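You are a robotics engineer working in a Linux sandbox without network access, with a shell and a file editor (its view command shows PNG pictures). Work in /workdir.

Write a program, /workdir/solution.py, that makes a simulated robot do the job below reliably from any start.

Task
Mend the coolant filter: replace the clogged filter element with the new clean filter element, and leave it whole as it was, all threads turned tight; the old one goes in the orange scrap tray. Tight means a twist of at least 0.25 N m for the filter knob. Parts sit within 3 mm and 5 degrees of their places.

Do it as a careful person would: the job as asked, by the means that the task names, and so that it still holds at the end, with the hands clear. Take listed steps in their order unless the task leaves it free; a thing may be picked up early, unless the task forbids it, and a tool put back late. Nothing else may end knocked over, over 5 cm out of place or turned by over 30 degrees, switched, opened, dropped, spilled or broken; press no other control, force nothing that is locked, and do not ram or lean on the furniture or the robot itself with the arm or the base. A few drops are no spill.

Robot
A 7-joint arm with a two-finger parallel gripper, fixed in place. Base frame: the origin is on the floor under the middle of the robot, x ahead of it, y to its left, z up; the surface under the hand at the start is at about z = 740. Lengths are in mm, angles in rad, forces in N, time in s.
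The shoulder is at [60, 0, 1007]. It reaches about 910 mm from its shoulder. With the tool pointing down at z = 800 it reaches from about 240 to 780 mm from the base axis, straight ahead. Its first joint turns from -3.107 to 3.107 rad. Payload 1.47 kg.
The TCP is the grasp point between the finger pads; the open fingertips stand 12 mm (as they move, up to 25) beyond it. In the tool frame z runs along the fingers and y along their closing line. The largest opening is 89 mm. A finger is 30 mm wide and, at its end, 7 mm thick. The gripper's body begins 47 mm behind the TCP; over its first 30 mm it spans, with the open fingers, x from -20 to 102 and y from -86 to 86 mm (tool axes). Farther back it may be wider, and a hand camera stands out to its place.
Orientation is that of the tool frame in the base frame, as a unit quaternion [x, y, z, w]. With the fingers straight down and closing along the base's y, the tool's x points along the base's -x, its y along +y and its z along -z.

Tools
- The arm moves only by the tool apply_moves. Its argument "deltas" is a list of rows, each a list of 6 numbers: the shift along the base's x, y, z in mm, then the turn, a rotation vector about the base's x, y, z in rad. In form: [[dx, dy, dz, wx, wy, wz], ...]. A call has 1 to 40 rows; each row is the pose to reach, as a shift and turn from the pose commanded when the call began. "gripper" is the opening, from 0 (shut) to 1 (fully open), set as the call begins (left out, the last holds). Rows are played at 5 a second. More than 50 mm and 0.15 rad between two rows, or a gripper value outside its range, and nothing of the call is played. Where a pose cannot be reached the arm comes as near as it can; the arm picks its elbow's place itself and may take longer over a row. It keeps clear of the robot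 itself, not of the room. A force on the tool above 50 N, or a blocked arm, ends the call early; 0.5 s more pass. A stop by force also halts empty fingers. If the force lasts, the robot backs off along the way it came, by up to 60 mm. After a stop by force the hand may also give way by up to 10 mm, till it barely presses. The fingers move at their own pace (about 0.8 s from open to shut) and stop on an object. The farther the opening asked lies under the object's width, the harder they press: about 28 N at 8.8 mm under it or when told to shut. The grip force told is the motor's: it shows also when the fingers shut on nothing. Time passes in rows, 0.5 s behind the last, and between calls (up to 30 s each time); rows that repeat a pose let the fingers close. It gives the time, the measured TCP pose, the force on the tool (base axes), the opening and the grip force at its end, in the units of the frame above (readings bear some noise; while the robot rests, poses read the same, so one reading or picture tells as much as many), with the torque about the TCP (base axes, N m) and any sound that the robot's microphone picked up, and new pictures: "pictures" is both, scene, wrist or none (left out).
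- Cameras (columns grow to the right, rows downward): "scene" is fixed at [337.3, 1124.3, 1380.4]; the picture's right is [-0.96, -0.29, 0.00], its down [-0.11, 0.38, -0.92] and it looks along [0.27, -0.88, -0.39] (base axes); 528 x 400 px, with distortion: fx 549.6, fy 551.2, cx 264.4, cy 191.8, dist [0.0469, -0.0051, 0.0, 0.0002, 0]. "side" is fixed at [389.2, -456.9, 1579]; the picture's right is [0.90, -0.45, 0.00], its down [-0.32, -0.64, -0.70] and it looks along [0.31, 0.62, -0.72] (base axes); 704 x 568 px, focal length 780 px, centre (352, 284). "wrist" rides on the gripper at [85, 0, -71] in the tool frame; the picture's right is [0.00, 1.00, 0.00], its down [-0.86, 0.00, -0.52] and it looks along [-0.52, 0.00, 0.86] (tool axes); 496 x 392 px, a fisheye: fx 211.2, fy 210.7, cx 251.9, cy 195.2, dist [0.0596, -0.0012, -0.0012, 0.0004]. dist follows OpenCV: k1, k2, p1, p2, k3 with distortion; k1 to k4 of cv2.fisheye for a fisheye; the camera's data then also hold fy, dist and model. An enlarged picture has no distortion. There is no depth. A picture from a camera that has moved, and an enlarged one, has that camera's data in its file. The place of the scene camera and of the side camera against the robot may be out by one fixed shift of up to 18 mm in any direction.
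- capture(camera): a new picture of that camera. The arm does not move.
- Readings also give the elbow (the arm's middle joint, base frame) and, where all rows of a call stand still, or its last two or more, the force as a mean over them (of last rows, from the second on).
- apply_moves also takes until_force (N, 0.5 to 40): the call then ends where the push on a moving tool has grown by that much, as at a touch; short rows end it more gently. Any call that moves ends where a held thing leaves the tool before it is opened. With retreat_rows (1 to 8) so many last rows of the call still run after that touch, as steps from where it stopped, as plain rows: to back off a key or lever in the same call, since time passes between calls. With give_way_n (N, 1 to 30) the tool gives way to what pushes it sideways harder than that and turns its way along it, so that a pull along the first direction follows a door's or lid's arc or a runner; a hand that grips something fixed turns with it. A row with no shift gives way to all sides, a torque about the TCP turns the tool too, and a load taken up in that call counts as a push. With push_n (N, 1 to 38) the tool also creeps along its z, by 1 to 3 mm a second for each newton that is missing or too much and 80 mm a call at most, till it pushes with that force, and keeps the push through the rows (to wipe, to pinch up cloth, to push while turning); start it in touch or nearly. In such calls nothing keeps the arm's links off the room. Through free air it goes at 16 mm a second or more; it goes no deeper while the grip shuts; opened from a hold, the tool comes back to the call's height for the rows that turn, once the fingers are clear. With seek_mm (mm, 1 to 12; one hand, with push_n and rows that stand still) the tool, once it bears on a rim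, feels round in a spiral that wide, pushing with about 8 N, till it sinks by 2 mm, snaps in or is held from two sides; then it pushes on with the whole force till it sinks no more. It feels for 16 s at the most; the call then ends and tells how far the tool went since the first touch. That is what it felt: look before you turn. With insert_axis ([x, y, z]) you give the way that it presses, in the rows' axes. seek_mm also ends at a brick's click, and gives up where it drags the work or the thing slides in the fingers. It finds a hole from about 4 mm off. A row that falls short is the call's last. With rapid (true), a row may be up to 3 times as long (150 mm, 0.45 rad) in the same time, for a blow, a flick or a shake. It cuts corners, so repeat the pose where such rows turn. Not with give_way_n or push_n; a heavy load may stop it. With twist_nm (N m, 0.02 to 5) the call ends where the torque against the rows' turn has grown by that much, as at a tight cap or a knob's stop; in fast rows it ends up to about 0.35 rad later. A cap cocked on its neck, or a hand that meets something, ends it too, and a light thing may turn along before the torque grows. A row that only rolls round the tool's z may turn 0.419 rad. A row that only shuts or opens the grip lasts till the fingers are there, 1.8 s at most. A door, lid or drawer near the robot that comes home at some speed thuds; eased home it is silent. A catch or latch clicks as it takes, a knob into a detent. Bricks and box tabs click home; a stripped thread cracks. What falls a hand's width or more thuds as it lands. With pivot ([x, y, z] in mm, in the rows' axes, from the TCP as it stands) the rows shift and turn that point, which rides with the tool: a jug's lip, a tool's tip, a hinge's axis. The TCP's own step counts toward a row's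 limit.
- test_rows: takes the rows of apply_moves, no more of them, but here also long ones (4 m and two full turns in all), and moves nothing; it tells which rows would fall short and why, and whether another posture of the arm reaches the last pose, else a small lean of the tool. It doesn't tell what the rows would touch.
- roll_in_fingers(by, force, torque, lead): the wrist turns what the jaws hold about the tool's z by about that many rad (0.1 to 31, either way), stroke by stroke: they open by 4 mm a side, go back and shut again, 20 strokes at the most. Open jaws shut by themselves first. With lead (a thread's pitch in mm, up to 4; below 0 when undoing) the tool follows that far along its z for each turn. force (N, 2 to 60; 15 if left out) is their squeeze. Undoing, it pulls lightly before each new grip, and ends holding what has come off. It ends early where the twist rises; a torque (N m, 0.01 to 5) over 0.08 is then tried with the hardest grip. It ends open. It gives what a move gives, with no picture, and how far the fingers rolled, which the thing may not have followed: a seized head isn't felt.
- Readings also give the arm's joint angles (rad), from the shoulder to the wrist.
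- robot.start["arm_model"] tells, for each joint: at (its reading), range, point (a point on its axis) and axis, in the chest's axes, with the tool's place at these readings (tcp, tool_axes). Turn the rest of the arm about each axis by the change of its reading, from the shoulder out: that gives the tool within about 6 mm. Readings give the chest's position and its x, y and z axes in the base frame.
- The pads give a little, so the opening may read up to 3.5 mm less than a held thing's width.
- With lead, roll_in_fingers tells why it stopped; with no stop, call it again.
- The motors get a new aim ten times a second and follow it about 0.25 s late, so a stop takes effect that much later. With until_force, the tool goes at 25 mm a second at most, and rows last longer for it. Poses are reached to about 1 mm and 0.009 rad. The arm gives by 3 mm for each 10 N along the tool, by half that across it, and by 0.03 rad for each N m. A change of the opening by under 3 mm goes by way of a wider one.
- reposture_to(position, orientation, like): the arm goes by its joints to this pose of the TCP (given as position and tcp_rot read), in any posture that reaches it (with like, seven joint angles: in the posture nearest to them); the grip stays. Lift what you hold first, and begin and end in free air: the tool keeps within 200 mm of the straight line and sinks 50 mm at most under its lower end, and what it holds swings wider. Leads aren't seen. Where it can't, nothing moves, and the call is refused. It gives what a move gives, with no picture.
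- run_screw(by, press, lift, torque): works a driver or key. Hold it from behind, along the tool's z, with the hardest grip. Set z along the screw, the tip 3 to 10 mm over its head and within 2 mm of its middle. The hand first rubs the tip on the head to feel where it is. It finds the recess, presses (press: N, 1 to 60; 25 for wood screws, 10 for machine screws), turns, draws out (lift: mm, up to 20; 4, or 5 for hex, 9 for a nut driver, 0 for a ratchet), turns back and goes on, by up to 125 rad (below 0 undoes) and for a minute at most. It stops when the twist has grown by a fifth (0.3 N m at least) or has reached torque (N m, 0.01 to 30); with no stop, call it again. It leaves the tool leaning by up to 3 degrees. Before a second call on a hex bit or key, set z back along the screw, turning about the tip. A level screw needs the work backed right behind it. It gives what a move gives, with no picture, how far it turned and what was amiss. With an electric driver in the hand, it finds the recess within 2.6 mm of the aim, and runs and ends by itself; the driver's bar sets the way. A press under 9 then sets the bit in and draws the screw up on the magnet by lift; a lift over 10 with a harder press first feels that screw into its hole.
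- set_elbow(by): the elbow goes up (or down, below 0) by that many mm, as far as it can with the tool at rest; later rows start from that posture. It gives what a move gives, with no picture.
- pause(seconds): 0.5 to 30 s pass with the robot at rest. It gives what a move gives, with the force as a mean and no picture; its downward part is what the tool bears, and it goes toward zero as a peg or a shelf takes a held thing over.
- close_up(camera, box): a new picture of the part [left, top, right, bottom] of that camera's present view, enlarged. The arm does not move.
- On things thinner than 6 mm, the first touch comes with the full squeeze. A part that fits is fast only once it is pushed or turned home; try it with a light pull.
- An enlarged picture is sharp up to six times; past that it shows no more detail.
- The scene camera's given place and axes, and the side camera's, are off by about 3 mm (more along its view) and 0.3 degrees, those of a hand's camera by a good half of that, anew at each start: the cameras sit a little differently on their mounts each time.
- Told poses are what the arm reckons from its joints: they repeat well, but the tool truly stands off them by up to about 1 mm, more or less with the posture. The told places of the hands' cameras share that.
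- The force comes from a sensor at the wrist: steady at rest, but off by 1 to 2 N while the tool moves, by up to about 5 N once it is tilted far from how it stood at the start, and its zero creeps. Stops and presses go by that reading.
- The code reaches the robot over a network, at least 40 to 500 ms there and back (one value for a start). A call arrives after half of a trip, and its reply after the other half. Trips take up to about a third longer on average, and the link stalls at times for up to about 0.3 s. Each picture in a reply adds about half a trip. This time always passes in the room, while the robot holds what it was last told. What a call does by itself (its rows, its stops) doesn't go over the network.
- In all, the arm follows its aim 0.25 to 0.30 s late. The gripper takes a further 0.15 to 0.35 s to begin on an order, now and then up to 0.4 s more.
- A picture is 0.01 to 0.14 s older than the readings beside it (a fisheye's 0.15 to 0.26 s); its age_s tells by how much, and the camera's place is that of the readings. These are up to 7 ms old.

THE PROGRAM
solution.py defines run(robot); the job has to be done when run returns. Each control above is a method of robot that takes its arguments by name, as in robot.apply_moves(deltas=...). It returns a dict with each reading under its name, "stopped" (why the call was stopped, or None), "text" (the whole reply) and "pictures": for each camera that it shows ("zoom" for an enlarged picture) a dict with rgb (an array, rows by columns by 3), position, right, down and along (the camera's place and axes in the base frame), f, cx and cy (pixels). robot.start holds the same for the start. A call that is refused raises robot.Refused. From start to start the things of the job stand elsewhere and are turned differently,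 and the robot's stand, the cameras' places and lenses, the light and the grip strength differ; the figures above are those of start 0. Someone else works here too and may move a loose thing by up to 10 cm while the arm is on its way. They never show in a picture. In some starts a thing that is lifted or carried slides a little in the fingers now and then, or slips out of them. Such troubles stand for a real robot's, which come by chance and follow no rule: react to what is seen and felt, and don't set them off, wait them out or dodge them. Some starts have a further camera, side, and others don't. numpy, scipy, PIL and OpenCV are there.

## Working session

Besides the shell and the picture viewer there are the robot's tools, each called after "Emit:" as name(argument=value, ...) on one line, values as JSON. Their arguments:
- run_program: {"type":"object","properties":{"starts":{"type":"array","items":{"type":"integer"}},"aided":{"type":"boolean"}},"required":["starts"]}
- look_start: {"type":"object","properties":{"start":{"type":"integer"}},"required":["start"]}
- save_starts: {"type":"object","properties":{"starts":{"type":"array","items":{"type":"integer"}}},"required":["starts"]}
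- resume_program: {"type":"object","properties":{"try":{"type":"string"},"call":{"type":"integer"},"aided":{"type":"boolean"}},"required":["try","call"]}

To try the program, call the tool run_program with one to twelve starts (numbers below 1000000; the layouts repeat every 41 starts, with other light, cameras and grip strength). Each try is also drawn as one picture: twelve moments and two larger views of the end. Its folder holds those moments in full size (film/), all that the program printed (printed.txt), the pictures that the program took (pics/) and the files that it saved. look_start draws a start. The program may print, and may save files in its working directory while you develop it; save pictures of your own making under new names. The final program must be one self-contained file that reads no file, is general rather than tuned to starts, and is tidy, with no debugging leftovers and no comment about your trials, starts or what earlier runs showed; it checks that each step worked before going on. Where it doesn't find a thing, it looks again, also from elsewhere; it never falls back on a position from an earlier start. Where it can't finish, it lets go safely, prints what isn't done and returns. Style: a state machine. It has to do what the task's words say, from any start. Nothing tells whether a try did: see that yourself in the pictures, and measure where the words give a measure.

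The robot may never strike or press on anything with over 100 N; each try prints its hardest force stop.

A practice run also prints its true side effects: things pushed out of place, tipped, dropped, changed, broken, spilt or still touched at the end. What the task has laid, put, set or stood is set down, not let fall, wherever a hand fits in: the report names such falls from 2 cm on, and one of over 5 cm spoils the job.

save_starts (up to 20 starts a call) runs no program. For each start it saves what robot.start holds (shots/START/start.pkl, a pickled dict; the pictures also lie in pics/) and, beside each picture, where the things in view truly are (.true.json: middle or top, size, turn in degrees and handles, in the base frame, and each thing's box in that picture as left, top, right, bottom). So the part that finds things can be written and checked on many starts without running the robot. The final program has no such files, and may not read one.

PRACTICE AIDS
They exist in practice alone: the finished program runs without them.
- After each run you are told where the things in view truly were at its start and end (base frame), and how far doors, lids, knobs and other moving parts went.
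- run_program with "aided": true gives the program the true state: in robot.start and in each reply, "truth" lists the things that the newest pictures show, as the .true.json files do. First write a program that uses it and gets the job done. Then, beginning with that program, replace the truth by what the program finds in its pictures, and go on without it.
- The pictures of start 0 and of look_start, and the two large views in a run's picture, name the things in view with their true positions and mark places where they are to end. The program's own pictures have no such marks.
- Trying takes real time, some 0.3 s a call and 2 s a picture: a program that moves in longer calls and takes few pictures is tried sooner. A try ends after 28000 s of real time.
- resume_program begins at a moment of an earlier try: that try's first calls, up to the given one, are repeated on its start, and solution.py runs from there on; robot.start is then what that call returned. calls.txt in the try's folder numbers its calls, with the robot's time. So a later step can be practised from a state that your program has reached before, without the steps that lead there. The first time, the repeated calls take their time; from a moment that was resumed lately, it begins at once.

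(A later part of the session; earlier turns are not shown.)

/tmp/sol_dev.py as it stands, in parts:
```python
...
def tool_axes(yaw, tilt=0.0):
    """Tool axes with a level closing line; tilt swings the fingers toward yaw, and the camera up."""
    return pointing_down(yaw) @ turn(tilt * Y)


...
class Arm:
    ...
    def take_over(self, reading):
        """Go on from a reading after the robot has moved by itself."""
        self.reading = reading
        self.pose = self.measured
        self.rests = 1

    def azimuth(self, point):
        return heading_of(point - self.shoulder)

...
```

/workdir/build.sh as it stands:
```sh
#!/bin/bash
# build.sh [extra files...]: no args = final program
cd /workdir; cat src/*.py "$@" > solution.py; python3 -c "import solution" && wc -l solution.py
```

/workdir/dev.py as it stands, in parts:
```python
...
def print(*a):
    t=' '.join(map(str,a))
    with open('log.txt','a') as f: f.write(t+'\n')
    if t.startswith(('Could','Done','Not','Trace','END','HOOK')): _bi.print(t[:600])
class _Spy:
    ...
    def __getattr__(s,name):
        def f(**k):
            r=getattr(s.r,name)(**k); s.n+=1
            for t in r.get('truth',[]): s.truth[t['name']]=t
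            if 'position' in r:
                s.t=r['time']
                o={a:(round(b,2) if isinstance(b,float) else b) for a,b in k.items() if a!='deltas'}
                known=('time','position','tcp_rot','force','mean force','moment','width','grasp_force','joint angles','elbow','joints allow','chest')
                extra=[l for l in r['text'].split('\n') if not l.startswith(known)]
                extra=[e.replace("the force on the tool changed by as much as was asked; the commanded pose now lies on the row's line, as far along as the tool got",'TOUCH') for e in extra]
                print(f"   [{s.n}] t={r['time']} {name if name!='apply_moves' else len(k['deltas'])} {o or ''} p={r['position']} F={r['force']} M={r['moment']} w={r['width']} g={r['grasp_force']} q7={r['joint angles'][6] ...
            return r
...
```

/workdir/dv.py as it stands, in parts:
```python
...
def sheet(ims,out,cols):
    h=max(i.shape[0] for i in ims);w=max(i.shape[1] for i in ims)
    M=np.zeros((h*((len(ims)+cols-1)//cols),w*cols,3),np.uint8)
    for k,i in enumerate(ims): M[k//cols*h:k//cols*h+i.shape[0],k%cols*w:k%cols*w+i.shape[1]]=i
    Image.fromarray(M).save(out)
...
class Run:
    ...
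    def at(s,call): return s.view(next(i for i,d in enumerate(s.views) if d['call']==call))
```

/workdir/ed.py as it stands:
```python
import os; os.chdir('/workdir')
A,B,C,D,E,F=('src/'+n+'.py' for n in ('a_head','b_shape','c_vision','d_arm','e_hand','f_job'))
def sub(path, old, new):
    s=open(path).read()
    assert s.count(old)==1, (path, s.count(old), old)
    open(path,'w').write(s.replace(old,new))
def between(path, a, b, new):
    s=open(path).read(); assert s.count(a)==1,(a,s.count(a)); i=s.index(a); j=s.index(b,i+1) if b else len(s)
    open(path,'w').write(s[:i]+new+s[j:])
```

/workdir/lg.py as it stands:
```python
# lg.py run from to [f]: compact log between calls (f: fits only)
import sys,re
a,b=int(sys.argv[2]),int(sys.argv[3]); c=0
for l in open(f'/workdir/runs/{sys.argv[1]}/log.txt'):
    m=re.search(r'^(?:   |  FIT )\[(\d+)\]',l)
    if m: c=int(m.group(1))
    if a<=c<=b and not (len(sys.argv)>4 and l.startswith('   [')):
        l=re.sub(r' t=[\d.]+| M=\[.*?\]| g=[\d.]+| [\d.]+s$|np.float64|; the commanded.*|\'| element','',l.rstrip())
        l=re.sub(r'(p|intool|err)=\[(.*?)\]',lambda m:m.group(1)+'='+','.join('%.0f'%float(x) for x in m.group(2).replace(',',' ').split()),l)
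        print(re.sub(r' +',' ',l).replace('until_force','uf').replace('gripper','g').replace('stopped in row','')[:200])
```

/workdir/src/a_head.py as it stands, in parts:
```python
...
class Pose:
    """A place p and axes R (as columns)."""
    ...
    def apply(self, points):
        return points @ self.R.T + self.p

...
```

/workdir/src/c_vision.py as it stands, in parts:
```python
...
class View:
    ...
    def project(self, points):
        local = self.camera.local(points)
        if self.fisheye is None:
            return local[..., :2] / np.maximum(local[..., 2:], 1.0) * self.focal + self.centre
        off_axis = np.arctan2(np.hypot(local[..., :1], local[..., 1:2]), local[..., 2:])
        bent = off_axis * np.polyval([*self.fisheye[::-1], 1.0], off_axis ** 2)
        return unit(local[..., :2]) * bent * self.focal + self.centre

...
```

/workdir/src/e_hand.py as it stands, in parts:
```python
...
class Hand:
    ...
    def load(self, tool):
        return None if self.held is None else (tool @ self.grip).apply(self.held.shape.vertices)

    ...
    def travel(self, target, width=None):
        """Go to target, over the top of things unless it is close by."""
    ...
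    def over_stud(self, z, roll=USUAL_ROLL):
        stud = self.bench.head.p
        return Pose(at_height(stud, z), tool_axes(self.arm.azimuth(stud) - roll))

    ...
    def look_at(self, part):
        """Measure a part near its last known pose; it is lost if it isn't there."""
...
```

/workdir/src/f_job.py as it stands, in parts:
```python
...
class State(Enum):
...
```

```bash
cd /workdir && python3 lg.py 015_start59 0 16 f; python3 lg.py 015_start59 120 290 f | cut -c1-170
```

```text
== SURVEY call=0
 TRAY (array([496., 228., 744.]), 75) ([498.0, 225.0, 744.0], -107.0)
 FIT [4] filter n=39 p=629,-18,812 ax=[ 0. -0.01 1. ] tilt=0.5 sup=0.81 col=0.90 intool=-30,70,373 lean=31.4 err=-1,2,-5 ttilt=0
 FIT [5] clean n=39 p=484,-237,769 ax=[-0. 0. 1.] tilt=0.1 sup=0.89 col=1.00 intool=-192,275,324 lean=31.3 err=-1,2,-6 ttilt=0
== MEASURE call=5
 FIT [7] filter n=1 p=634,-18,815 ax=[-0. 0. 1.] tilt=0.1 sup=0.88 col=0.96 intool=-4,-3,113 lean=-0.1 err=4,2,-2 ttilt=0
 FIT [9] filter n=1 p=629,-17,815 ax=[-0.01 0.01 1. ] tilt=0.9 sup=0.78 col=0.93 intool=-2,-1,113 lean=-0.7 err=-1,3,-2 ttilt=0
 FIT [11] filter n=1 p=628,-22,815 ax=[-0. -0.01 1. ] tilt=0.5 sup=0.86 col=0.89 intool=-4,2,113 lean=-0.4 err=-2,-2,-2 ttilt=0
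 FIT [13] filter n=1 p=633,-23,814 ax=[ 0. -0. 1.] tilt=0.2 sup=0.84 col=0.99 intool=-6,-1,114 lean=-0.2 err=3,-3,-3 ttilt=0
 FIT [15] filter n=1 p=631,-24,814 ax=[-0. -0.01 1. ] tilt=0.4 sup=0.92 col=1.00 intool=-5,2,114 lean=-0.4 err=1,-4,-3 ttilt=0
 HEAD [630.76 -19.82 740. ] -89.63975698952964 mount [ 3.94 0.29 -2.42]
== REMOVE_KNOB call=15
 FIT [120] bowl n=1 p=639,-179,779 ax=[-0. -0.01 1. ] tilt=0.6 sup=0.91 col=0.86 intool=-1,-1,31 lean=-0.5 err=-1,0,-2 ttilt=0
 FIT [124] bowl n=3 p=640,-179,921 ax=[-0. -0.01 1. ] tilt=0.6 sup=0.92 col=0.92 intool=-1,-0,31 lean=-0.5 err=-0,-1,-2 ttilt=0
 FIT [126] bowl n=3 p=631,-20,921 ax=[ 0. -0. 1.] tilt=0.1 sup=0.91 col=0.91 intool=-1,-0,31 lean=-0.5 err=0,0,-2 ttilt=1
 FIT [134] bowl n=3 p=631,-20,825 ax=[-0. -0. 1.] tilt=0.1 sup=0.91 col=0.88 intool=-1,-0,31 lean=-0.6 err=-0,0,-2 ttilt=1
 FIT [140] bowl n=3 p=631,-20,825 ax=[ 0. -0. 1.] tilt=0.1 sup=0.92 col=0.88 intool=-1,-0,31 lean=-0.6 err=-1,0,-2 ttilt=1
 FIT [146] bowl n=3 p=632,-20,826 ax=[ 0. -0. 1.] tilt=0.0 sup=0.91 col=0.90 intool=-1,-0,31 lean=-0.6 err=0,0,-2 ttilt=1
 FIT [153] bowl n=3 p=630,-20,815 ax=[0. 0. 1.] tilt=0.1 sup=0.84 col=0.83 intool=-1,-0,31 lean=-0.5 err=-1,0,-2 ttilt=1
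 FIT [156] bowl n=1 p=630,-19,815 ax=[ 0. -0.01 1. ] tilt=0.4 sup=0.90 col=0.82 intool=-0,-0,91 lean=-0.8 err=-1,1,-2 ttilt=0
Could not put the bowl back: the bowl is not on its seat
== RECOVER call=156
== FIT_BOWL call=158
 FIT [160] bowl n=1 p=630,-19,815 ax=[ 0. -0.01 1. ] tilt=0.5 sup=0.89 col=0.82 intool=-0,-1,91 lean=-0.4 err=-1,1,-2 ttilt=0
 FIT [162] bowl n=1 p=630,-19,815 ax=[ 0. -0.01 1. ] tilt=0.5 sup=0.90 col=0.81 intool=-0,-0,91 lean=-0.4 err=-1,1,-2 ttilt=0
 FIT [165] bowl n=1 p=630,-19,815 ax=[ 0. -0.01 1. ] tilt=0.7 sup=0.83 col=0.81 intool=-0,-0,31 lean=-0.6 err=-1,1,-2 ttilt=0
 FIT [168] bowl n=3 p=631,-19,921 ax=[ 0. -0.01 1. ] tilt=0.6 sup=0.91 col=0.90 intool=-0,-0,32 lean=-0.6 err=-0,-0,-2 ttilt=0
 FIT [170] bowl n=3 p=631,-20,921 ax=[-0. 0. 1.] tilt=0.0 sup=0.91 col=0.89 intool=-0,-0,32 lean=-0.6 err=0,0,-2 ttilt=1
 FIT [178] bowl n=3 p=631,-20,825 ax=[-0. -0. 1.] tilt=0.1 sup=0.91 col=0.89 intool=-0,-0,32 lean=-0.7 err=0,0,-2 ttilt=1
 FIT [184] bowl n=3 p=631,-20,825 ax=[-0. -0. 1.] tilt=0.0 sup=0.91 col=0.87 intool=-0,-0,32 lean=-0.7 err=0,0,-2 ttilt=1
 FIT [190] bowl n=3 p=632,-20,826 ax=[-0. -0. 1.] tilt=0.1 sup=0.89 col=0.90 intool=-0,-0,32 lean=-0.7 err=-1,0,-2 ttilt=1
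 FIT [197] bowl n=3 p=630,-20,815 ax=[-0. -0. 1.] tilt=0.1 sup=0.82 col=0.79 intool=-0,-0,32 lean=-0.8 err=-0,0,-2 ttilt=1
 FIT [200] bowl n=1 p=630,-19,815 ax=[ 0. -0.01 1. ] tilt=0.4 sup=0.90 col=0.82 intool=0,-1,92 lean=-1.0 err=-0,1,-2 ttilt=0
Could not put the bowl back: the bowl is not on its seat
== RECOVER call=200
== FIT_BOWL call=202
 FIT [204] bowl n=1 p=630,-19,815 ax=[ 0. -0.01 1. ] tilt=0.6 sup=0.89 col=0.82 intool=1,-0,90 lean=-0.6 err=-0,1,-2 ttilt=0
== START_KNOB call=204
 FIT [208] knob n=8 p=480,-20,753 ax=[0.01 0.01 1. ] tilt=0.9 sup=0.66 col=0.73 intool=-1,-1,78 lean=0.7 err=-0,1,-2 ttilt=0
 FIT [211] knob n=8 p=480,-19,754 ax=[ 0. -0.01 1. ] tilt=0.7 sup=0.90 col=0.83 intool=1,-0,18 lean=-0.7 err=-0,2,-1 ttilt=0
 FIT [216] knob n=24 p=480,-19,903 ax=[ 0. -0.01 1. ] tilt=0.7 sup=0.91 col=0.77 intool=-0,-0,18 lean=-0.6 err=-0,1,-1 ttilt=0
 FIT [218] knob n=24 p=631,-20,903 ax=[ 0. -0. 1.] tilt=0.3 sup=0.86 col=0.68 intool=0,-0,18 lean=-0.8 err=-1,1,-1 ttilt=1
 FIT [223] knob n=24 p=630,-20,879 ax=[ 0.07 -0.04 1. ] tilt=4.6 sup=0.89 col=0.64 intool=1,-0,18 lean=-5.3 err=-2,1,-2 ttilt=4
 FIT [230] knob n=8 p=629,-20,877 ax=[0.03 0.02 1. ] tilt=2.0 sup=0.81 col=0.83 intool=1,-0,78 lean=-2.3 err=-2,-1,-2 ttilt=0
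== SCREW_KNOB call=230
 FIT [233] knob n=8 p=630,-20,877 ax=[ 0.01 -0.01 1. ] tilt=0.6 sup=0.82 col=0.93 intool=-1,-0,79 lean=-0.3 err=-1,-1,-2 ttilt=0
 FIT [240] knob n=8 p=630,-20,872 ax=[ 0. -0.01 1. ] tilt=0.4 sup=0.82 col=0.95 intool=-1,-0,81 lean=-0.4 err=-1,1,-3 ttilt=0
 FIT [247] knob n=8 p=630,-19,871 ax=[ 0. -0.02 1. ] tilt=1.2 sup=0.85 col=0.88 intool=1,-2,79 lean=-1.2 err=-0,-0,-2 ttilt=0
== TRY_KNOB call=247
 FIT [249] knob n=8 p=630,-20,871 ax=[ 0.01 -0.02 1. ] tilt=1.1 sup=0.81 col=0.92 intool=-0,-0,79 lean=-0.9 err=-0,-1,-2 ttilt=0
 FIT [270] knob n=8 p=630,-20,870 ax=[ 0.01 -0.01 1. ] tilt=0.7 sup=0.79 col=0.93 intool=-1,-1,78 lean=-0.3 err=-0,-1,-3 ttilt=0
Could not make sure that the knob is tight: the knob still turns
== RECOVER call=270
== SCREW_KNOB call=272
 FIT [274] knob n=8 p=630,-20,871 ax=[ 0.01 -0.01 1. ] tilt=1.0 sup=0.84 col=0.90 intool=0,-0,77 lean=-0.9 err=-0,-1,-2 ttilt=0
 FIT [279] knob n=8 p=630,-20,871 ax=[ 0.01 -0.01 1. ] tilt=0.9 sup=0.80 col=0.88 intool=-1,1,78 lean=-0.7 err=-0,-1,-2 ttilt=0
Could not screw the knob down: the knob does not run down to the bowl
== RECOVER call=279
== START_KNOB call=281
 FIT [283] knob n=8 p=630,-20,871 ax=[ 0.01 -0.01 1. ] tilt=1.0 sup=0.85 col=0.91 intool=-0,-0,78 lean=-0.7 err=-0,-1,-2 ttilt=0
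 FIT [289] knob n=8 p=630,-19,873 ax=[ 0. -0.01 1. ] tilt=0.7 sup=0.82 col=0.90 intool=1,-1,79 lean=-0.7 err=1,-0,-3 ttilt=0
```

```bash
cd /workdir && grep -n -B8 -A4 "fell short" runs/015_start49/log.txt | cut -c1-330
```

```text
172-   [164] t=463.0 12 {'gripper': np.float64(0.68)} p=[729.6, -20.1, 957.5] F=[0.0, -0.1, 0.0] M=[0.01, 0.02, 0.0] w=60.8 g=0.1 q7=-1.895
173-  FIT [165] knob n=8 p=[729.63 -19.99 878.9 ] ax=[ 0.01 -0.01  1.  ] tilt=0.7 sup=0.84 col=0.89 intool=[ 0.29 -0.17 78.17] lean=-0.5 err=[-1.37 -0.99 -0.1 ] ttilt=0 0.4s
174-   [166] t=464.8 2  p=[729.4, -19.6, 926.6] F=[0.1, -0.3, 0.1] M=[0.04, 0.04, 0.01] w=60.8 g=0.0 q7=-1.925
175-   [167] t=467.4 9 {'until_force': 6} p=[729.1, -19.7, 897.1] F=[0.0, -0.1, 0.1] M=[0.0, 0.01, 0.01] w=60.8 g=0.1 q7=-1.948
176-   [168] t=535.8 roll_in_fingers {'by': 31, 'force': 20, 'torque': 0.42, 'lead': 1.25} p=[731.2, -18.9, 895.3] F=[0.3, -0.2, 0.0] M=[0.04, 0.05, 0.01] w=53.6 g=0.2 q7=2.709 fingers rolled: 20.42 strokes: 7
177-   [169] t=541.3 24  p=[730.3, -18.4, 906.1] F=[0.5, -0.6, 0.1] M=[0.08, 0.07, 0.01] w=53.6 g=0.1 q7=-0.089
178-   [170] t=546.8 23  p=[730.7, -18.8, 917.9] F=[0.3, -0.6, 0.1] M=[0.09, 0.06, 0.01] w=53.6 g=0.1 q7=-2.843
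179-   [171] t=548.5 7  p=[730.2, -16.4, 920.5] F=[0.3, -0.4, 0.0] M=[0.07, 0.06, 0.01] w=53.6 g=0.1 q7=-3.058 out of reach, approached as far as the arm can: row 5 (row 5: joint 1, 7 at its end (1 is at the shoulder); short by 3.0 mm and 0.087 rad)
180:Could not screw the knob down: the arm fell short of a pose
181-== RECOVER t=548.5 call=171
182-   [172] t=549.9 3  p=[730.0, -16.3, 919.8] F=[0.2, -0.5, 0.0] M=[0.07, 0.05, 0.02] w=53.6 g=0.0 q7=-3.058
183-   [173] t=551.6 2 {'gripper': 0.94} p=[730.0, -16.3, 919.9] F=[0.2, -0.5, 0.1] M=[0.08, 0.05, 0.01] w=83.6 g=0.0 q7=-3.058
184-   [174] t=552.8 2 {'until_force': 15} p=[730.0, -16.2, 919.9] F=[0.2, -0.4, 0.2] M=[0.06, 0.04, 0.01] w=83.6 g=0.1 q7=-3.058
```

```bash
cd /workdir && grep "FIT\|HEAD" runs/015_start59/log.txt | head -36 | sed 's/ax=.*sup/sup/' | cut -c1-220; sed -n '/\[247\]/,/\[270\]/p' runs/015_start59/log.txt | cut -c1-180
```

```text
  FIT [4] filter n=39 p=[628.61 -18.23 812.23] sup=0.81 col=0.90 intool=[-29.53  70.24 373.12] lean=31.4 err=[-1.39  1.77 -4.77] ttilt=0 1.1s
  FIT [5] clean element n=39 p=[ 483.74 -236.78  769.46] sup=0.89 col=1.00 intool=[-191.9   274.69  323.95] lean=31.3 err=[-1.26  2.22 -5.54] ttilt=0 1.1s
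  FIT [7] filter n=1 p=[634.12 -17.78 814.81] sup=0.88 col=0.96 intool=[ -4.38  -3.33 113.06] lean=-0.1 err=[ 4.12  2.22 -2.19] ttilt=0 0.4s
  FIT [9] filter n=1 p=[628.69 -16.65 814.64] sup=0.78 col=0.93 intool=[ -1.65  -0.96 113.39] lean=-0.7 err=[-1.31  3.35 -2.36] ttilt=0 0.3s
  FIT [11] filter n=1 p=[628.09 -22.12 814.79] sup=0.86 col=0.89 intool=[ -3.71   2.14 113.11] lean=-0.4 err=[-1.91 -2.12 -2.21] ttilt=0 0.4s
  FIT [13] filter n=1 p=[632.97 -22.51 814.44] sup=0.84 col=0.99 intool=[ -5.84  -0.54 113.97] lean=-0.2 err=[ 2.97 -2.51 -2.56] ttilt=0 0.4s
  FIT [15] filter n=1 p=[630.65 -23.53 814.24] sup=0.92 col=1.00 intool=[ -5.48   1.87 114.01] lean=-0.4 err=[ 0.65 -3.53 -2.76] ttilt=0 0.3s
  HEAD [630.76 -19.82 740.  ] -89.63975698952964 mount [ 3.94  0.29 -2.42]
  FIT [17] knob n=8 p=[630.76 -19.73 873.5 ] sup=0.80 col=0.92 intool=[-0.13 -0.11 77.69] lean=-0.3 err=[1.76 0.27 0.5 ] ttilt=0 0.5s
  FIT [23] knob n=8 p=[630.46 -19.51 876.68] sup=0.82 col=0.90 intool=[ 0.79  0.71 78.51] lean=-0.8 err=[1.46 1.49 0.68] ttilt=0 0.5s
  FIT [29] knob n=8 p=[630.52 -19.45 878.78] sup=0.80 col=0.87 intool=[ 0.75 -0.12 80.29] lean=-0.5 err=[ 0.52  1.55 -0.22] ttilt=0 0.4s
  FIT [35] knob n=24 p=[630.68 -20.45 902.37] sup=0.86 col=0.65 intool=[-0.35 -1.11 17.82] lean=-1.0 err=[-1.32  0.55  0.37] ttilt=0 0.4s
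  FIT [39] knob n=24 p=[480.39 -19.95 794.87] sup=0.86 col=0.86 intool=[-0.48 -1.07 17.87] lean=-0.9 err=[ 0.39  1.05 -0.13] ttilt=1 0.4s
  FIT [45] knob n=8 p=[480.11 -20.01 753.49] sup=0.78 col=0.87 intool=[-0.82 -1.04 79.35] lean=-0.1 err=[ 0.11  0.99 -1.51] ttilt=0 0.5s
  FIT [49] bowl n=1 p=[630.69 -19.63 817.12] sup=0.87 col=0.82 intool=[ 0.27 -0.81 90.89] lean=-0.6 err=[0.69 0.37 0.12] ttilt=0 0.4s
  FIT [52] bowl n=1 p=[630.83 -20.32 817.48] sup=0.86 col=0.82 intool=[-0.43 -0.05 30.51] lean=-0.7 err=[ 0.83 -0.32  0.48] ttilt=0 0.4s
  FIT [55] bowl n=3 p=[631.04 -20.04 921.23] sup=0.92 col=0.90 intool=[-0.56 -0.06 30.8 ] lean=-0.6 err=[ 1.04 -0.04  0.23] ttilt=0 0.4s
  FIT [59] bowl n=3 p=[ 640.47 -180.08  820.24] sup=0.90 col=0.86 intool=[-0.78 -0.06 31.53] lean=-0.6 err=[ 0.47 -1.08  0.24] ttilt=1 0.3s
  FIT [65] bowl n=1 p=[ 640.52 -178.57  780.91] sup=0.93 col=0.86 intool=[ 0.66 -0.44 92.24] lean=-0.9 err=[ 0.52  0.43 -0.09] ttilt=0 0.4s
  FIT [69] clogged element n=1 p=[630.82 -20.86 811.13] sup=0.77 col=0.77 intool=[-1.13 -0.49 84.88] lean=0.8 err=[ 0.82 -0.86  0.13] ttilt=0 0.4s
  FIT [72] clogged element n=1 p=[630.66 -20.08 811.48] sup=0.86 col=0.89 intool=[ 0.41 -0.91 24.74] lean=-0.6 err=[ 0.66 -0.08  0.48] ttilt=0 0.4s
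  FIT [75] clogged element n=3 p=[631.35 -20.21 914.5 ] sup=0.86 col=0.88 intool=[ 0.16 -0.01 25.19] lean=-0.7 err=[ 0.35 -0.21  0.5 ] ttilt=0 0.3s
  FIT [81] clogged element n=3 p=[496.42 228.29 819.04] sup=0.86 col=0.89 intool=[ 0.56 -0.05 25.31] lean=-0.6 err=[ 0.42 -0.71  0.04] ttilt=1 0.4s
  FIT [87] clogged element n=1 p=[495.71 229.15 779.04] sup=0.86 col=0.53 intool=[ 1.54 -0.14 85.6 ] lean=-0.8 err=[-0.29  0.15  0.04] ttilt=0 0.4s
== FIT_ELEMENT t=306.9 call=87
  FIT [91] clean element n=1 p=[ 484.71 -239.37  773.09] sup=0.77 col=0.99 intool=[-2.39  1.97 81.08] lean=1.1 err=[-0.29 -0.37 -1.91] ttilt=0 0.4s
  FIT [94] clean element n=1 p=[ 483.88 -240.41  772.46] sup=0.80 col=0.99 intool=[-2.02 -0.27 25.63] lean=0.8 err=[-1.12 -1.41 -2.54] ttilt=0 0.4s
  FIT [99] clean element n=3 p=[ 484.16 -240.55  915.7 ] sup=0.84 col=0.85 intool=[-0.49 -0.02 24.74] lean=0.6 err=[-0.84 -1.55 -2.3 ] ttilt=0 0.5s
  FIT [101] clean element n=3 p=[631.22 -19.78 914.93] sup=0.81 col=0.70 intool=[-0.6  -0.01 24.71] lean=0.9 err=[ 0.22 -1.78 -3.07] ttilt=0 0.6s
  FIT [110] clean element n=3 p=[630.79 -20.24 808.34] sup=0.78 col=0.56 intool=[-0.52  0.05 24.68] lean=1.1 err=[-0.21 -1.24 -2.66] ttilt=0 0.4s
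  FIT [113] clean element n=1 p=[630.12 -18.42 809.67] sup=0.78 col=0.70 intool=[ 1.08 -1.18 83.29] lean=0.6 err=[-0.88  0.58 -1.33] ttilt=0 0.4s
== FIT_BOWL t=354.4 call=113
  FIT [117] bowl n=1 p=[ 639.37 -178.24  778.94] sup=0.95 col=0.89 intool=[-0.38 -1.55 92.87] lean=-0.0 err=[-0.63  0.76 -2.06] ttilt=0 0.4s
  FIT [120] bowl n=1 p=[ 639.23 -178.78  778.97] sup=0.91 col=0.86 intool=[-1.06 -0.56 30.82] lean=-0.5 err=[-0.77  0.22 -2.03] ttilt=0 0.4s
  FIT [124] bowl n=3 p=[ 639.61 -178.8   920.98] sup=0.92 col=0.92 intool=[-1.04 -0.04 31.08] lean=-0.5 err=[-0.39 -0.8  -2.02] ttilt=0 0.3s
  FIT [126] bowl n=3 p=[631.02 -19.87 920.98] sup=0.91 col=0.91 intool=[-1.08 -0.13 31.1 ] lean=-0.5 err=[ 0.02  0.13 -2.02] ttilt=1 0.4s
  FIT [247] knob n=8 p=[629.61 -19.37 871.43] ax=[ 0.   -0.02  1.  ] tilt=1.2 sup=0.85 col=0.88 intool=[ 0.6  -1.56 78.63] lean=-1.2 err=[-0.39 -0.37 -1.57] ttilt=0 0.4s
== TRY_KNOB t=688.1 call=247
   [248] t=689.7 2 {'gripper': np.float64(0.68)} p=[629.4, -19.9, 949.9] F=[0.1, 0.4, 0.0] M=[-0.05, 0.02, 0.01] w=60.8 g=0.0 q7=-1.555
  FIT [249] knob n=8 p=[629.53 -19.62 870.55] ax=[ 0.01 -0.02  1.  ] tilt=1.1 sup=0.81 col=0.92 intool=[-0.1  -0.35 79.19] lean=-0.9 err=[-0.47 -0.62 -2.45] ttilt=0 0.4s
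   [250] t=691.4 2  p=[630.7, -19.6, 918.5] F=[0.0, 0.3, 0.0] M=[-0.04, 0.0, 0.02] w=60.8 g=0.0 q7=-1.553
   [251] t=693.8 9 {'until_force': 6} p=[631.0, -19.6, 888.2] F=[0.0, 0.3, 0.1] M=[-0.03, 0.01, 0.01] w=60.8 g=0.1 q7=-1.55
   [252] t=695.5 2 {'gripper': 0.28} p=[629.3, -19.5, 888.7] F=[-5.7, 0.4, 3.5] M=[0.0, 0.46, -0.09] w=37.2 g=28.3 q7=-1.55
   [253] t=696.8 3  p=[629.2, -19.7, 888.6] F=[-4.9, -0.1, 1.1] M=[0.03, -0.18, 0.17] w=37.2 g=27.8 q7=-1.532
   [254] t=698.0 3  p=[629.1, -20.0, 888.5] F=[-7.4, -0.1, 1.8] M=[-0.04, -0.2, 0.18] w=37.2 g=28.2 q7=-1.515
   [255] t=699.3 3  p=[629.0, -20.3, 888.3] F=[-7.4, -0.9, 2.9] M=[0.06, 0.08, 0.23] w=36.8 g=27.7 q7=-1.485
   [256] t=700.5 3  p=[628.9, -20.6, 888.1] F=[-6.0, -0.8, 0.9] M=[0.01, -0.31, 0.13] w=36.8 g=27.6 q7=-1.461
   [257] t=701.8 3  p=[628.7, -20.7, 888.1] F=[-5.4, -0.1, 2.2] M=[-0.09, 0.48, 0.05] w=36.8 g=27.5 q7=-1.433
   [258] t=703.1 3  p=[628.4, -21.1, 888.0] F=[-7.6, -0.7, 2.9] M=[0.02, 0.0, 0.18] w=36.4 g=27.9 q7=-1.412
   [259] t=704.3 3  p=[628.2, -21.2, 887.8] F=[-7.1, -0.9, 1.8] M=[-0.03, 0.47, 0.03] w=36.4 g=27.6 q7=-1.391
   [260] t=705.6 3  p=[628.1, -21.3, 887.8] F=[-9.1, -1.3, 1.9] M=[-0.05, 0.0, 0.23] w=36.0 g=27.3 q7=-1.365
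   [261] t=706.9 3  p=[628.0, -20.9, 887.7] F=[-6.6, -0.7, -0.2] M=[-0.09, -0.39, 0.06] w=35.6 g=26.7 q7=-1.337
   [262] t=708.1 3  p=[628.0, -20.7, 887.6] F=[-8.1, -1.1, 2.1] M=[-0.08, 0.36, 0.02] w=35.6 g=25.9 q7=-1.319
   [263] t=709.4 3  p=[628.0, -20.5, 887.7] F=[-8.0, -0.3, -0.1] M=[-0.12, -0.33, 0.15] w=35.1 g=26.3 q7=-1.297
   [264] t=710.6 3  p=[628.1, -20.2, 887.7] F=[-7.0, -0.1, 0.0] M=[-0.14, -0.24, 0.18] w=35.6 g=26.2 q7=-1.271
   [265] t=711.9 3  p=[628.2, -20.0, 887.7] F=[-6.4, 0.4, -0.1] M=[-0.21, -0.22, 0.39] w=35.6 g=26.4 q7=-1.255
   [266] t=713.1 3  p=[628.3, -20.0, 887.6] F=[-7.4, 0.7, 1.8] M=[-0.06, 0.2, 0.34] w=35.6 g=26.7 q7=-1.223
   [267] t=714.4 3  p=[628.3, -20.2, 887.5] F=[-6.5, 0.4, -0.1] M=[-0.2, -0.25, 0.44] w=35.6 g=27.4 q7=-1.206
   [268] t=716.3 2 {'gripper': 0.68} p=[628.3, -20.2, 887.5] F=[0.1, 0.3, 0.0] M=[-0.03, 0.02, 0.01] w=60.3 g=0.1 q7=-1.206
   [269] t=718.4 7  p=[630.9, -19.3, 948.4] F=[-0.1, 0.3, 0.0] M=[-0.04, 0.0, 0.02] w=60.3 g=0.2 q7=-1.19
  FIT [270] knob n=8 p=[629.64 -20.18 870.36] ax=[ 0.01 -0.01  1.  ] tilt=0.7 sup=0.79 col=0.93 intool=[-1.19 -1.34 78.08] lean=-0.3 err=[-0.36 -1.18 -2.64] ttilt=0 0.4s
```

```bash
cd /workdir && sed -n '/\[84\]/,/\[99\]/p' runs/015_start59/log.txt | cut -c1-240; cat > t8.py <<'E'
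import glob,pickle,numpy as np,sys
np.set_printoptions(precision=1,suppress=True,linewidth=200)
for d in sorted(sum((glob.glob('runs/%s*'%p) for p in sys.argv[1:]),[])):
    try: v,fits=pickle.load(open(d+'/log.pkl','rb'))
    except: continue
    o=[(f['call'],(f['p']-f['truth']['centre'])[2]) for f in fits if f['truth'] and f['part']!='knob' and f['call']>15 and f['sup']>.7 and np.linalg.norm(f['p']-v[f['view']]['camera'][0])<230 and np.linalg.norm(f['p']-f['truth']['centre'])<6]
    print(d[5:],' '.join('%d:%.1f'%x for x in o[:30:2]))
E
python3 t8.py 009 011 013 015
```

```text
   [84] t=303.4 11 {'until_force': 3} p=[496.2, 228.5, 804.7] F=[-0.3, 0.2, 0.7] M=[0.03, 0.05, 0.0] w=43.5 g=27.6 q7=-2.073 stopped in row 4: TOUCH
   [85] t=304.8 2 {'gripper': 0.74} p=[496.3, 228.4, 804.7] F=[0.1, 0.1, 0.2] M=[0.0, 0.02, -0.01] w=65.7 g=0.1 q7=-2.073
   [86] t=306.9 7  p=[495.9, 228.4, 864.7] F=[-0.1, 0.1, 0.1] M=[-0.01, 0.0, 0.0] w=65.7 g=0.0 q7=-1.991
  FIT [87] clogged element n=1 p=[495.71 229.15 779.04] ax=[ 0. -0.  1.] tilt=0.3 sup=0.86 col=0.53 intool=[ 1.54 -0.14 85.6 ] lean=-0.8 err=[-0.29  0.15  0.04] ttilt=0 0.4s
== FIT_ELEMENT t=306.9 call=87
   [88] t=309.5 5  p=[496.0, 228.1, 920.5] F=[0.0, 0.1, 0.1] M=[0.0, 0.0, -0.01] w=65.7 g=0.1 q7=-1.922
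   [89] t=313.1 15 {'gripper': np.float64(0.74)} p=[484.0, -236.7, 919.8] F=[-0.2, 0.3, 0.2] M=[-0.03, -0.02, -0.01] w=65.7 g=0.0 q7=-1.41
   [90] t=314.8 5 {'gripper': np.float64(0.74)} p=[483.2, -236.4, 854.0] F=[0.2, 0.3, 0.3] M=[-0.03, 0.02, 0.0] w=65.7 g=0.0 q7=-1.304
  FIT [91] clean element n=1 p=[ 484.71 -239.37  773.09] ax=[0.   0.02 1.  ] tilt=1.0 sup=0.77 col=0.99 intool=[-2.39  1.97 81.08] lean=1.1 err=[-0.29 -0.37 -1.91] ttilt=0 0.4s
   [92] t=316.5 2  p=[485.1, -238.8, 843.2] F=[-0.1, 0.1, 0.3] M=[-0.01, -0.02, 0.0] w=65.7 g=0.1 q7=-1.285
   [93] t=319.7 13 {'until_force': 6} p=[484.6, -238.6, 798.2] F=[-0.1, 0.1, 0.1] M=[0.0, -0.01, 0.0] w=65.7 g=0.1 q7=-1.203
  FIT [94] clean element n=1 p=[ 483.88 -240.41  772.46] ax=[0.01 0.01 1.  ] tilt=0.7 sup=0.80 col=0.99 intool=[-2.02 -0.27 25.63] lean=0.8 err=[-1.12 -1.41 -2.54] ttilt=0 0.4s
   [95] t=321.4 2  p=[484.2, -239.9, 797.2] F=[0.0, 0.2, 0.1] M=[-0.01, 0.0, -0.01] w=65.7 g=0.2 q7=-1.204
   [96] t=323.1 2 {'gripper': 0.34} p=[484.2, -239.9, 797.4] F=[-0.1, 0.2, 0.1] M=[-0.01, -0.01, 0.0] w=43.3 g=27.8 q7=-1.197
   [97] t=325.0 6 {'until_force': 18} p=[484.4, -240.0, 807.2] F=[-0.1, 0.2, -0.7] M=[-0.02, -0.01, -0.01] w=43.3 g=27.5 q7=-1.213
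   [98] t=327.4 9  p=[484.0, -240.5, 940.8] F=[0.0, 0.3, -0.6] M=[-0.03, 0.0, -0.01] w=43.3 g=27.6 q7=-1.438
  FIT [99] clean element n=3 p=[ 484.16 -240.55  915.7 ] ax=[0.01 0.01 1.  ] tilt=0.5 sup=0.84 col=0.85 intool=[-0.49 -0.02 24.74] lean=0.6 err=[-0.84 -1.55 -2.3 ] ttilt=0 0.5s
009_start1 49:0.2 55:0.7 65:0.2 72:0.1 81:0.0 91:0.1 98:0.6 109:0.1 116:0.0 123:-0.0 134:0.2
009_start16 16:-2.0 20:-2.2 24:-1.7 64:0.3 71:-0.3 81:0.9 87:0.3 99:-0.0 106:1.0 114:0.3 124:0.6 132:-0.5 143:0.3 150:0.5 157:-0.3
009_start4 49:0.0 55:0.5 65:-0.0 72:0.4 81:-0.0 91:0.8 98:0.1 109:0.2 116:0.1 123:-0.2 134:0.4
011_start0 16:-4.2 53:0.1 60:0.3 70:-0.9 77:-0.1 89:-0.1 96:0.4 102:0.2 114:0.7 121:0.3 127:0.0 139:-0.2
011_start10 17:-2.8 21:-2.8 64:0.5 71:0.4 81:0.1 87:0.5 102:0.4 109:0.3 115:-0.3 127:0.7 134:0.2 140:0.1 152:-0.1
011_start11 17:-1.1 21:-0.9 64:0.3 71:-0.4 81:0.1 87:-0.3 99:0.1 107:0.9 114:-0.4 125:0.1 132:0.1 139:-0.4 150:0.2
011_start12 49:-0.2 56:0.3 66:0.2 73:0.9 82:0.8 92:0.3 99:0.6 110:0.1 117:0.7 124:0.5 135:0.1
011_start13 58:0.7 68:0.7 78:0.4 84:0.7 96:0.6 103:0.7 109:0.2 121:1.0 128:0.4 134:0.4 146:0.3
011_start2 17:-2.0 57:0.2 64:-0.1 74:0.2 80:-0.0 92:0.1 107:0.7 114:0.2 125:0.1 132:-0.2 139:-0.6 150:-0.1
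011_start3 16:-2.1 20:-1.8 24:-1.7
011_start5 58:0.3 64:0.2 74:0.1 81:0.6 90:-0.1 100:1.2 107:0.5 118:0.5 125:-0.1 132:-0.1 143:0.3
011_start6 55:0.4 62:0.7 72:0.4 79:0.4 93:0.3 102:0.7 112:0.9 119:1.0 130:0.2 137:0.4 144:0.7 155:0.4
011_start7 55:0.1 61:-0.1 71:-0.1 78:0.6 87:0.1 97:0.3 104:0.6 110:0.5 122:0.9 129:0.4 135:0.1 147:-0.3
011_start8 16:0.5 52:-0.0 58:0.6 68:-0.5 75:0.4 84:0.0 101:0.5 108:-0.4 119:0.3 126:-0.1 134:-0.2 145:0.3
011_start9 52:0.2 58:0.5 68:0.2 75:0.7 85:-0.0 95:0.1 102:0.2 113:0.3 120:0.3 127:-0.1 138:0.4
013_start14 
013_start15 55:-0.4 62:-0.2 72:0.4 79:0.7 88:0.0 98:0.8 105:-0.3 120:1.4 128:0.4 138:1.2 146:1.3 153:0.5 163:1.6 168:0.7 176:0.1
013_start17 49:-0.1 56:0.3 72:0.4 81:0.2 91:0.5 98:-0.5 108:0.6 113:1.2 121:0.1 129:0.5 136:0.2 146:-0.2 153:0.2 159:-0.2 171:0.8
013_start18 58:-0.5 64:0.6 71:-0.2 78:-0.4 84:-0.2 96:-0.1 103:0.0 120:0.7 126:0.2 133:0.3 143:0.1 150:0.3 158:-1.6 166:0.4 173:-0.0
013_start19 87:0.1 93:0.7 103:-0.0 110:0.1 124:0.0 130:0.2 142:0.4 149:-0.4 156:0.2 168:1.1 175:0.3 190:0.1 197:0.6 212:-0.8 220:-0.1
013_start3 
013_start41 49:-0.3 55:0.3 65:0.0 72:0.1 82:-0.1 92:0.3 99:0.6 116:0.1 123:-0.6 138:-0.4 145:0.3 152:0.2 164:0.1 174:0.3 184:0.2
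013_start42 49:0.3 55:0.6 71:0.9 81:0.2 98:0.4 105:1.1 124:1.4 132:1.6 142:1.2 150:1.0 158:0.9 167:0.5 175:0.4 183:1.3 192:0.8
013_start43 49:-0.4 56:0.9 66:0.2 73:0.7 83:0.1 93:0.2 100:-0.2 110:0.4 115:1.7 123:2.0 131:0.1 139:0.5 149:0.5 154:1.5 162:2.0
013_start46 58:1.1 64:0.4 74:0.4 81:0.5 97:1.4 105:0.5 117:1.1 124:1.0 130:0.8 142:1.3 149:0.8 166:1.8 171:1.4 179:1.2 189:0.2
013_start47 58:0.2 64:-0.4 74:-0.2 81:0.2 97:0.5 102:0.6 112:-0.2 122:0.9 129:0.8 144:1.3 151:0.6 164:0.7 171:-0.1 182:0.5 189:0.1
013_start48 55:0.3 61:0.4 77:0.4 86:0.1 96:1.0 103:-0.2 114:0.1 125:-0.0 132:0.1 139:0.2 149:0.4 159:0.4 169:0.4 177:-0.1 184:0.2
015_start49 49:0.3 55:0.1 65:0.1 72:0.3 81:-0.3 91:-0.1 98:-0.2 109:0.3 116:0.6 123:-0.3 134:0.1
015_start58 49:0.5 55:-0.1 65:0.1 72:0.7 81:0.6 91:1.0 98:0.5 109:0.7 116:0.4 123:-0.0 134:0.6
015_start59 49:0.1 55:0.2 65:-0.1 72:0.5 81:0.0 91:-1.9 99:-2.3 110:-2.7 117:-2.1 124:-2.0 134:-2.3 146:-2.1 156:-2.0 162:-1.9 168:-2.4
```

```bash
cd /workdir && head -c 1500 runs/015_start59/calls.txt; grep -E "^   \[(48|54|68|74|88|100|109|125|152)\]" runs/015_start59/log.txt | cut -c1-200; cat > t9.py <<'E'
from dv import *
r=Run('015_start59')
ims=[]
for c in (55,126):
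    v=r.at(c); print(v.d['pic'], v.d['aim'][0], v.d['measured'][0], v.d['tool'][0], v.d['truth']['filter bowl']['centre'])
    im=v.rgb.astype(np.uint8).copy()
    pts=v.tool.apply(np.array([(x,s*v.width/2,z) for x in (-15,15) for s in (-1,1) for z in (0,21.5,-20)]))
    for u in v.project(pts): cv2.circle(im,tuple(np.rint(u).astype(int)),2,(0,255,0),-1)
    ims.append(im)
sheet(ims,'v/a.png',2)
E
python3 t9.py
```

```text
1 5.7 s apply_moves
2 7.3 s apply_moves
3 7.5 s capture
4 8.7 s close_up
5 10.3 s close_up
6 16.9 s apply_moves
7 17.1 s close_up
8 21.4 s apply_moves
9 21.5 s close_up
10 25.8 s apply_moves
11 25.9 s close_up
12 30.2 s apply_moves
13 30.3 s close_up
14 33.4 s apply_moves
15 33.5 s close_up
16 35.5 s apply_moves
17 35.6 s close_up
18 37.2 s apply_moves
19 39.7 s apply_moves
20 104.4 s roll_in_fingers
21 105.5 s apply_moves
22 108.3 s apply_moves
23 108.5 s close_up
24 110.1 s apply_moves
25 112.8 s apply_moves
26 175.7 s roll_in_fingers
27 176.8 s apply_moves
28 179.5 s apply_moves
29 179.6 s close_up
30 181.2 s apply_moves
31 183.8 s apply_moves
32 216.3 s roll_in_fingers
33 217.3 s apply_moves
34 219.4 s apply_moves
35 219.5 s close_up
36 223.2 s apply_moves
37 223.4 s capture
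38 225.9 s apply_moves
39 226.0 s close_up
40 229.1 s apply_moves
41 231.0 s apply_moves
42 232.3 s apply_moves
43 233.9 s apply_moves
44 236.0 s apply_moves
45 236.1 s close_up
46 238.5 s apply_moves
47 240.6 s apply_moves
48 241.7 s apply_moves
49 241.8 s close_up
50 243.3 s apply_moves
51 246.4 s apply_moves
52 246.6 s close_up
53 248.7 s apply_moves
54 254.2 s apply_moves
55 254.3 s close_up
56 257.8 s apply_moves
57 257.9 s capture
58 260.1 s apply_moves
59 260.3 s close_up
60 263.4 s apply_moves
61 265.4 s apply_moves
62 266.5 s apply_moves
63 268.0 s apply_moves
64 270.1 s apply_moves
65 270.2 s close_up
66 272.3 s apply_moves
67 274.4 s apply_moves
68 275.5 s apply_moves
69 275.6 s close_up
70   [48] t=241.7 2 {'gripper': np.float64(0.88)} p=[631.3, -19.8, 908.0] F=[0.1, 0.2, 0.2] M=[-0.02, 0.01, -0.01] w=77.6 g=0.0 q7=-1.974
   [54] t=254.2 24 {'until_force': 18} p=[630.5, -19.9, 952.2] F=[0.0, -0.1, -1.5] M=[0.02, 0.0, 0.0] w=56.0 g=27.7 q7=-1.955
   [68] t=275.5 2 {'gripper': np.float64(0.74)} p=[630.9, -19.7, 895.9] F=[0.2, 0.3, 0.2] M=[-0.04, 0.03, -0.01] w=65.9 g=0.0 q7=-1.993
   [74] t=288.2 24 {'until_force': 18} p=[631.2, -20.2, 939.5] F=[0.0, 0.0, -0.8] M=[0.02, 0.01, -0.01] w=44.0 g=27.9 q7=-1.969
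   [88] t=309.5 5  p=[496.0, 228.1, 920.5] F=[0.0, 0.1, 0.1] M=[0.0, 0.0, -0.01] w=65.7 g=0.1 q7=-1.922
   [100] t=331.6 14  p=[630.9, -19.3, 939.5] F=[0.1, 0.1, -0.3] M=[-0.02, 0.02, 0.0] w=43.3 g=28.1 q7=-1.225
   [109] t=349.8 8 {'until_force': 5} p=[629.8, -20.9, 833.0] F=[-3.3, -2.2, 1.9] M=[-0.04, 0.02, 0.0] w=43.3 g=27.8 q7=-1.155 stopped in row 6: TOUCH
   [125] t=374.7 10  p=[630.8, -18.8, 952.3] F=[-0.1, 0.3, -1.4] M=[-0.04, -0.01, -0.01] w=54.0 g=27.4 q7=-1.237
   [152] t=418.4 9 {'until_force': 5} p=[629.9, -18.5, 846.1] F=[0.1, 0.4, 0.5] M=[0.0, 0.03, 0.0] w=54.0 g=28.2 q7=-1.161 stopped in row 6: TOUCH
{'position': array([ 633.7,   65.4, 1022.3]), 'right': array([ 1.  , -0.04,  0.01]), 'down': array([-0.03, -0.86,  0.52]), 'along': array([-0.01, -0.52, -0.86]), 'f': 391.5, 'cx': 247.6, 'cy': 158.0, 'age_s': 0.151} [630.65 -19.81 951.99] [630.5 -19.9 952.2] [631.03 -19.5  952.03] [630.0, -20.0, 921.0]
{'position': array([ 633.9,   66.8, 1021.4]), 'right': array([ 1.  , -0.04,  0.  ]), 'down': array([-0.03, -0.85,  0.53]), 'along': array([-0.02, -0.53, -0.85]), 'f': 393.6, 'cx': 249.0, 'cy': 156.5, 'age_s': 0.173} [630.84 -18.54 952.11] [630.8 -18.8 952.3] [631.13 -18.51 952.06] [631.0, -20.0, 923.0]
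```

View /workdir/v/a.png

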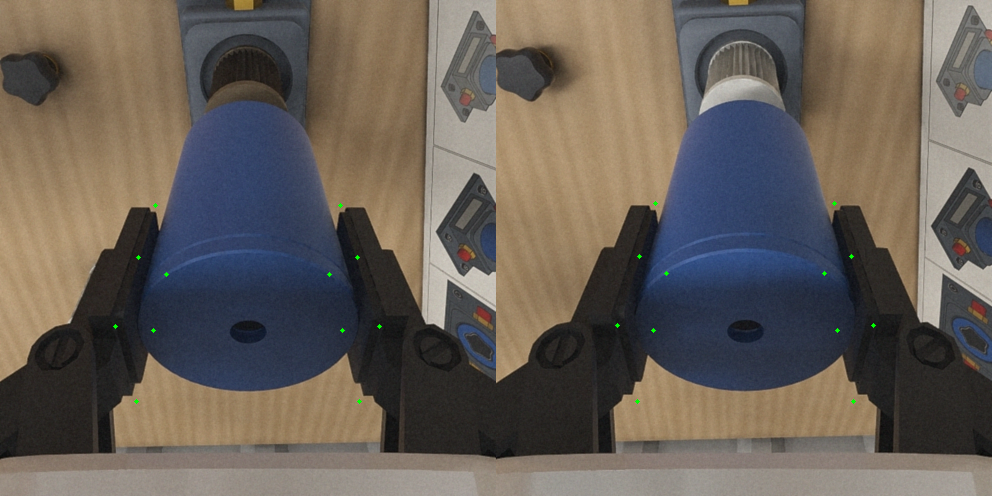

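View /workdir/runs/015_start59/film.png

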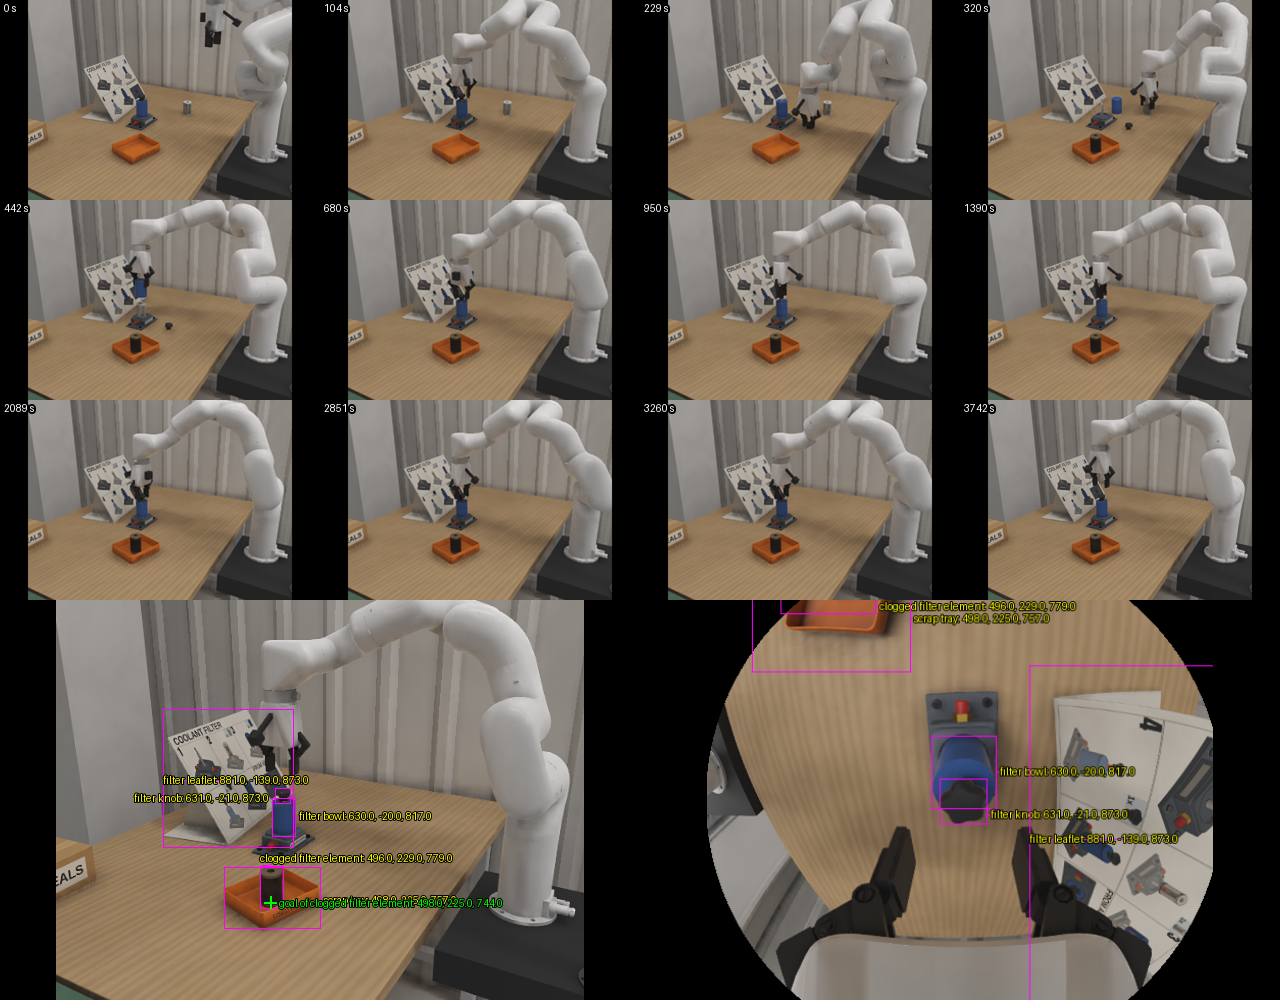

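```bash
cd /workdir && python3 - <<'E'
from ed import *
sub('dev.py',"q7={r['joint angles'][6]}\"","q={np.round(r['joint angles'],1).tolist()} el={np.round(r['elbow']).tolist()} q7={r['joint angles'][6]}\"")
sub('lg.py',"| M=\\[.*?\\]","| M=\\[.*?\\]| q=\\[.*?\\]| el=\\[.*?\\]")
E
cat > h_post.py <<'E'

def _hook(job,spy):
    hand,arm=job.hand,job.arm
    def rk():
        def show(t):
            hand.travel(hand.over_stud(930)); hand.look_at(job.whole); print('HOOK',t,np.round(arm.reading['joint angles'],2),arm.reading['elbow'],job.whole.pose.p)
        def elb(by):
            arm.take_over(spy.set_elbow(by=by)); print('HOOK  set_elbow',by,np.round(arm.reading['joint angles'],2),arm.reading['elbow'],arm.reading['position'],arm.reading['text'].split('\n')[-1])
        show('first'); elb(150); show('elbow')
        for p in ((500,230),(484,-237),(400,0)):
            hand.travel(Pose([*p,860],tool_axes(arm.azimuth(np.r_[p,0])+1.57))); print('HOOK   at',p,np.round(arm.reading['joint angles'],2),arm.reading['elbow'])
            show(p); elb(150); show('elbow')
        for k in range(3):
            hand.travel(hand.over_stud(930,2.5)); print('HOOK   rolled',np.round(arm.reading['joint angles'],2)); show('rolled')
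        elb(150); show('elbow')
        hand.travel(hand.over_stud(1050))
        q=arm.reading['joint angles']
        arm.take_over(spy.reposture_to(position=arm.pose.p.tolist(),orientation=Rotation.from_matrix(arm.pose.R).as_quat().tolist(),like=[float(arm.azimuth(arm.pose.p)),0.3,0,q[3],0,q[5],-1.57]))
        print('HOOK rep',arm.reading['text']); show('reposture')
        return State.DONE
    job.remove_knob=rk
E
./build.sh dev.py h_post.py; python3 - <<'E'
import pickle,glob
s=pickle.load(open(sorted(glob.glob('/workdir/shots/*/start.pkl'))[0],'rb')); print(s['arm_model'])
E
```

```text
1527 solution.py
{'at': [-0.6997, -0.22201, 0.06301, 1.93016, 0.01553, 1.43257, 2.50106], 'range': [[-3.05433, 3.05433], [-2.02458, 2.05949], [-3.05433, 3.05433], [-0.05236, 3.15905], [-3.05433, 3.05433], [-1.65806, 3.10669], [-3.05433, 3.05433]], 'point': [[60.0, 0.0, 0.0], [60.0, 0.0, 0.0], [10.6, 41.5, 285.8], [51.9, 11.2, 297.3], [333.2, -196.9, 327.1], [333.2, -196.9, 327.1], [394.3, -242.2, 230.1]], 'axis': [[0.0, 0.0, 1.0], [0.6439, 0.7651, 0.0], [-0.1684, 0.1418, 0.9755], [0.5956, 0.8032, -0.0139], [0.7945, -0.5916, -0.1373], [0.5974, 0.802, 0.0016], [0.0013, 0.001, -1.0]], 'slides': [False, False, False, False, False, False, False], 'tcp': [394.5, -242.1, 80.3], 'tool_axes': [[-1.0, -0.0003, -0.0013], [-0.0003, 1.0, 0.001], [0.0013, 0.001, -1.0]]}
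```

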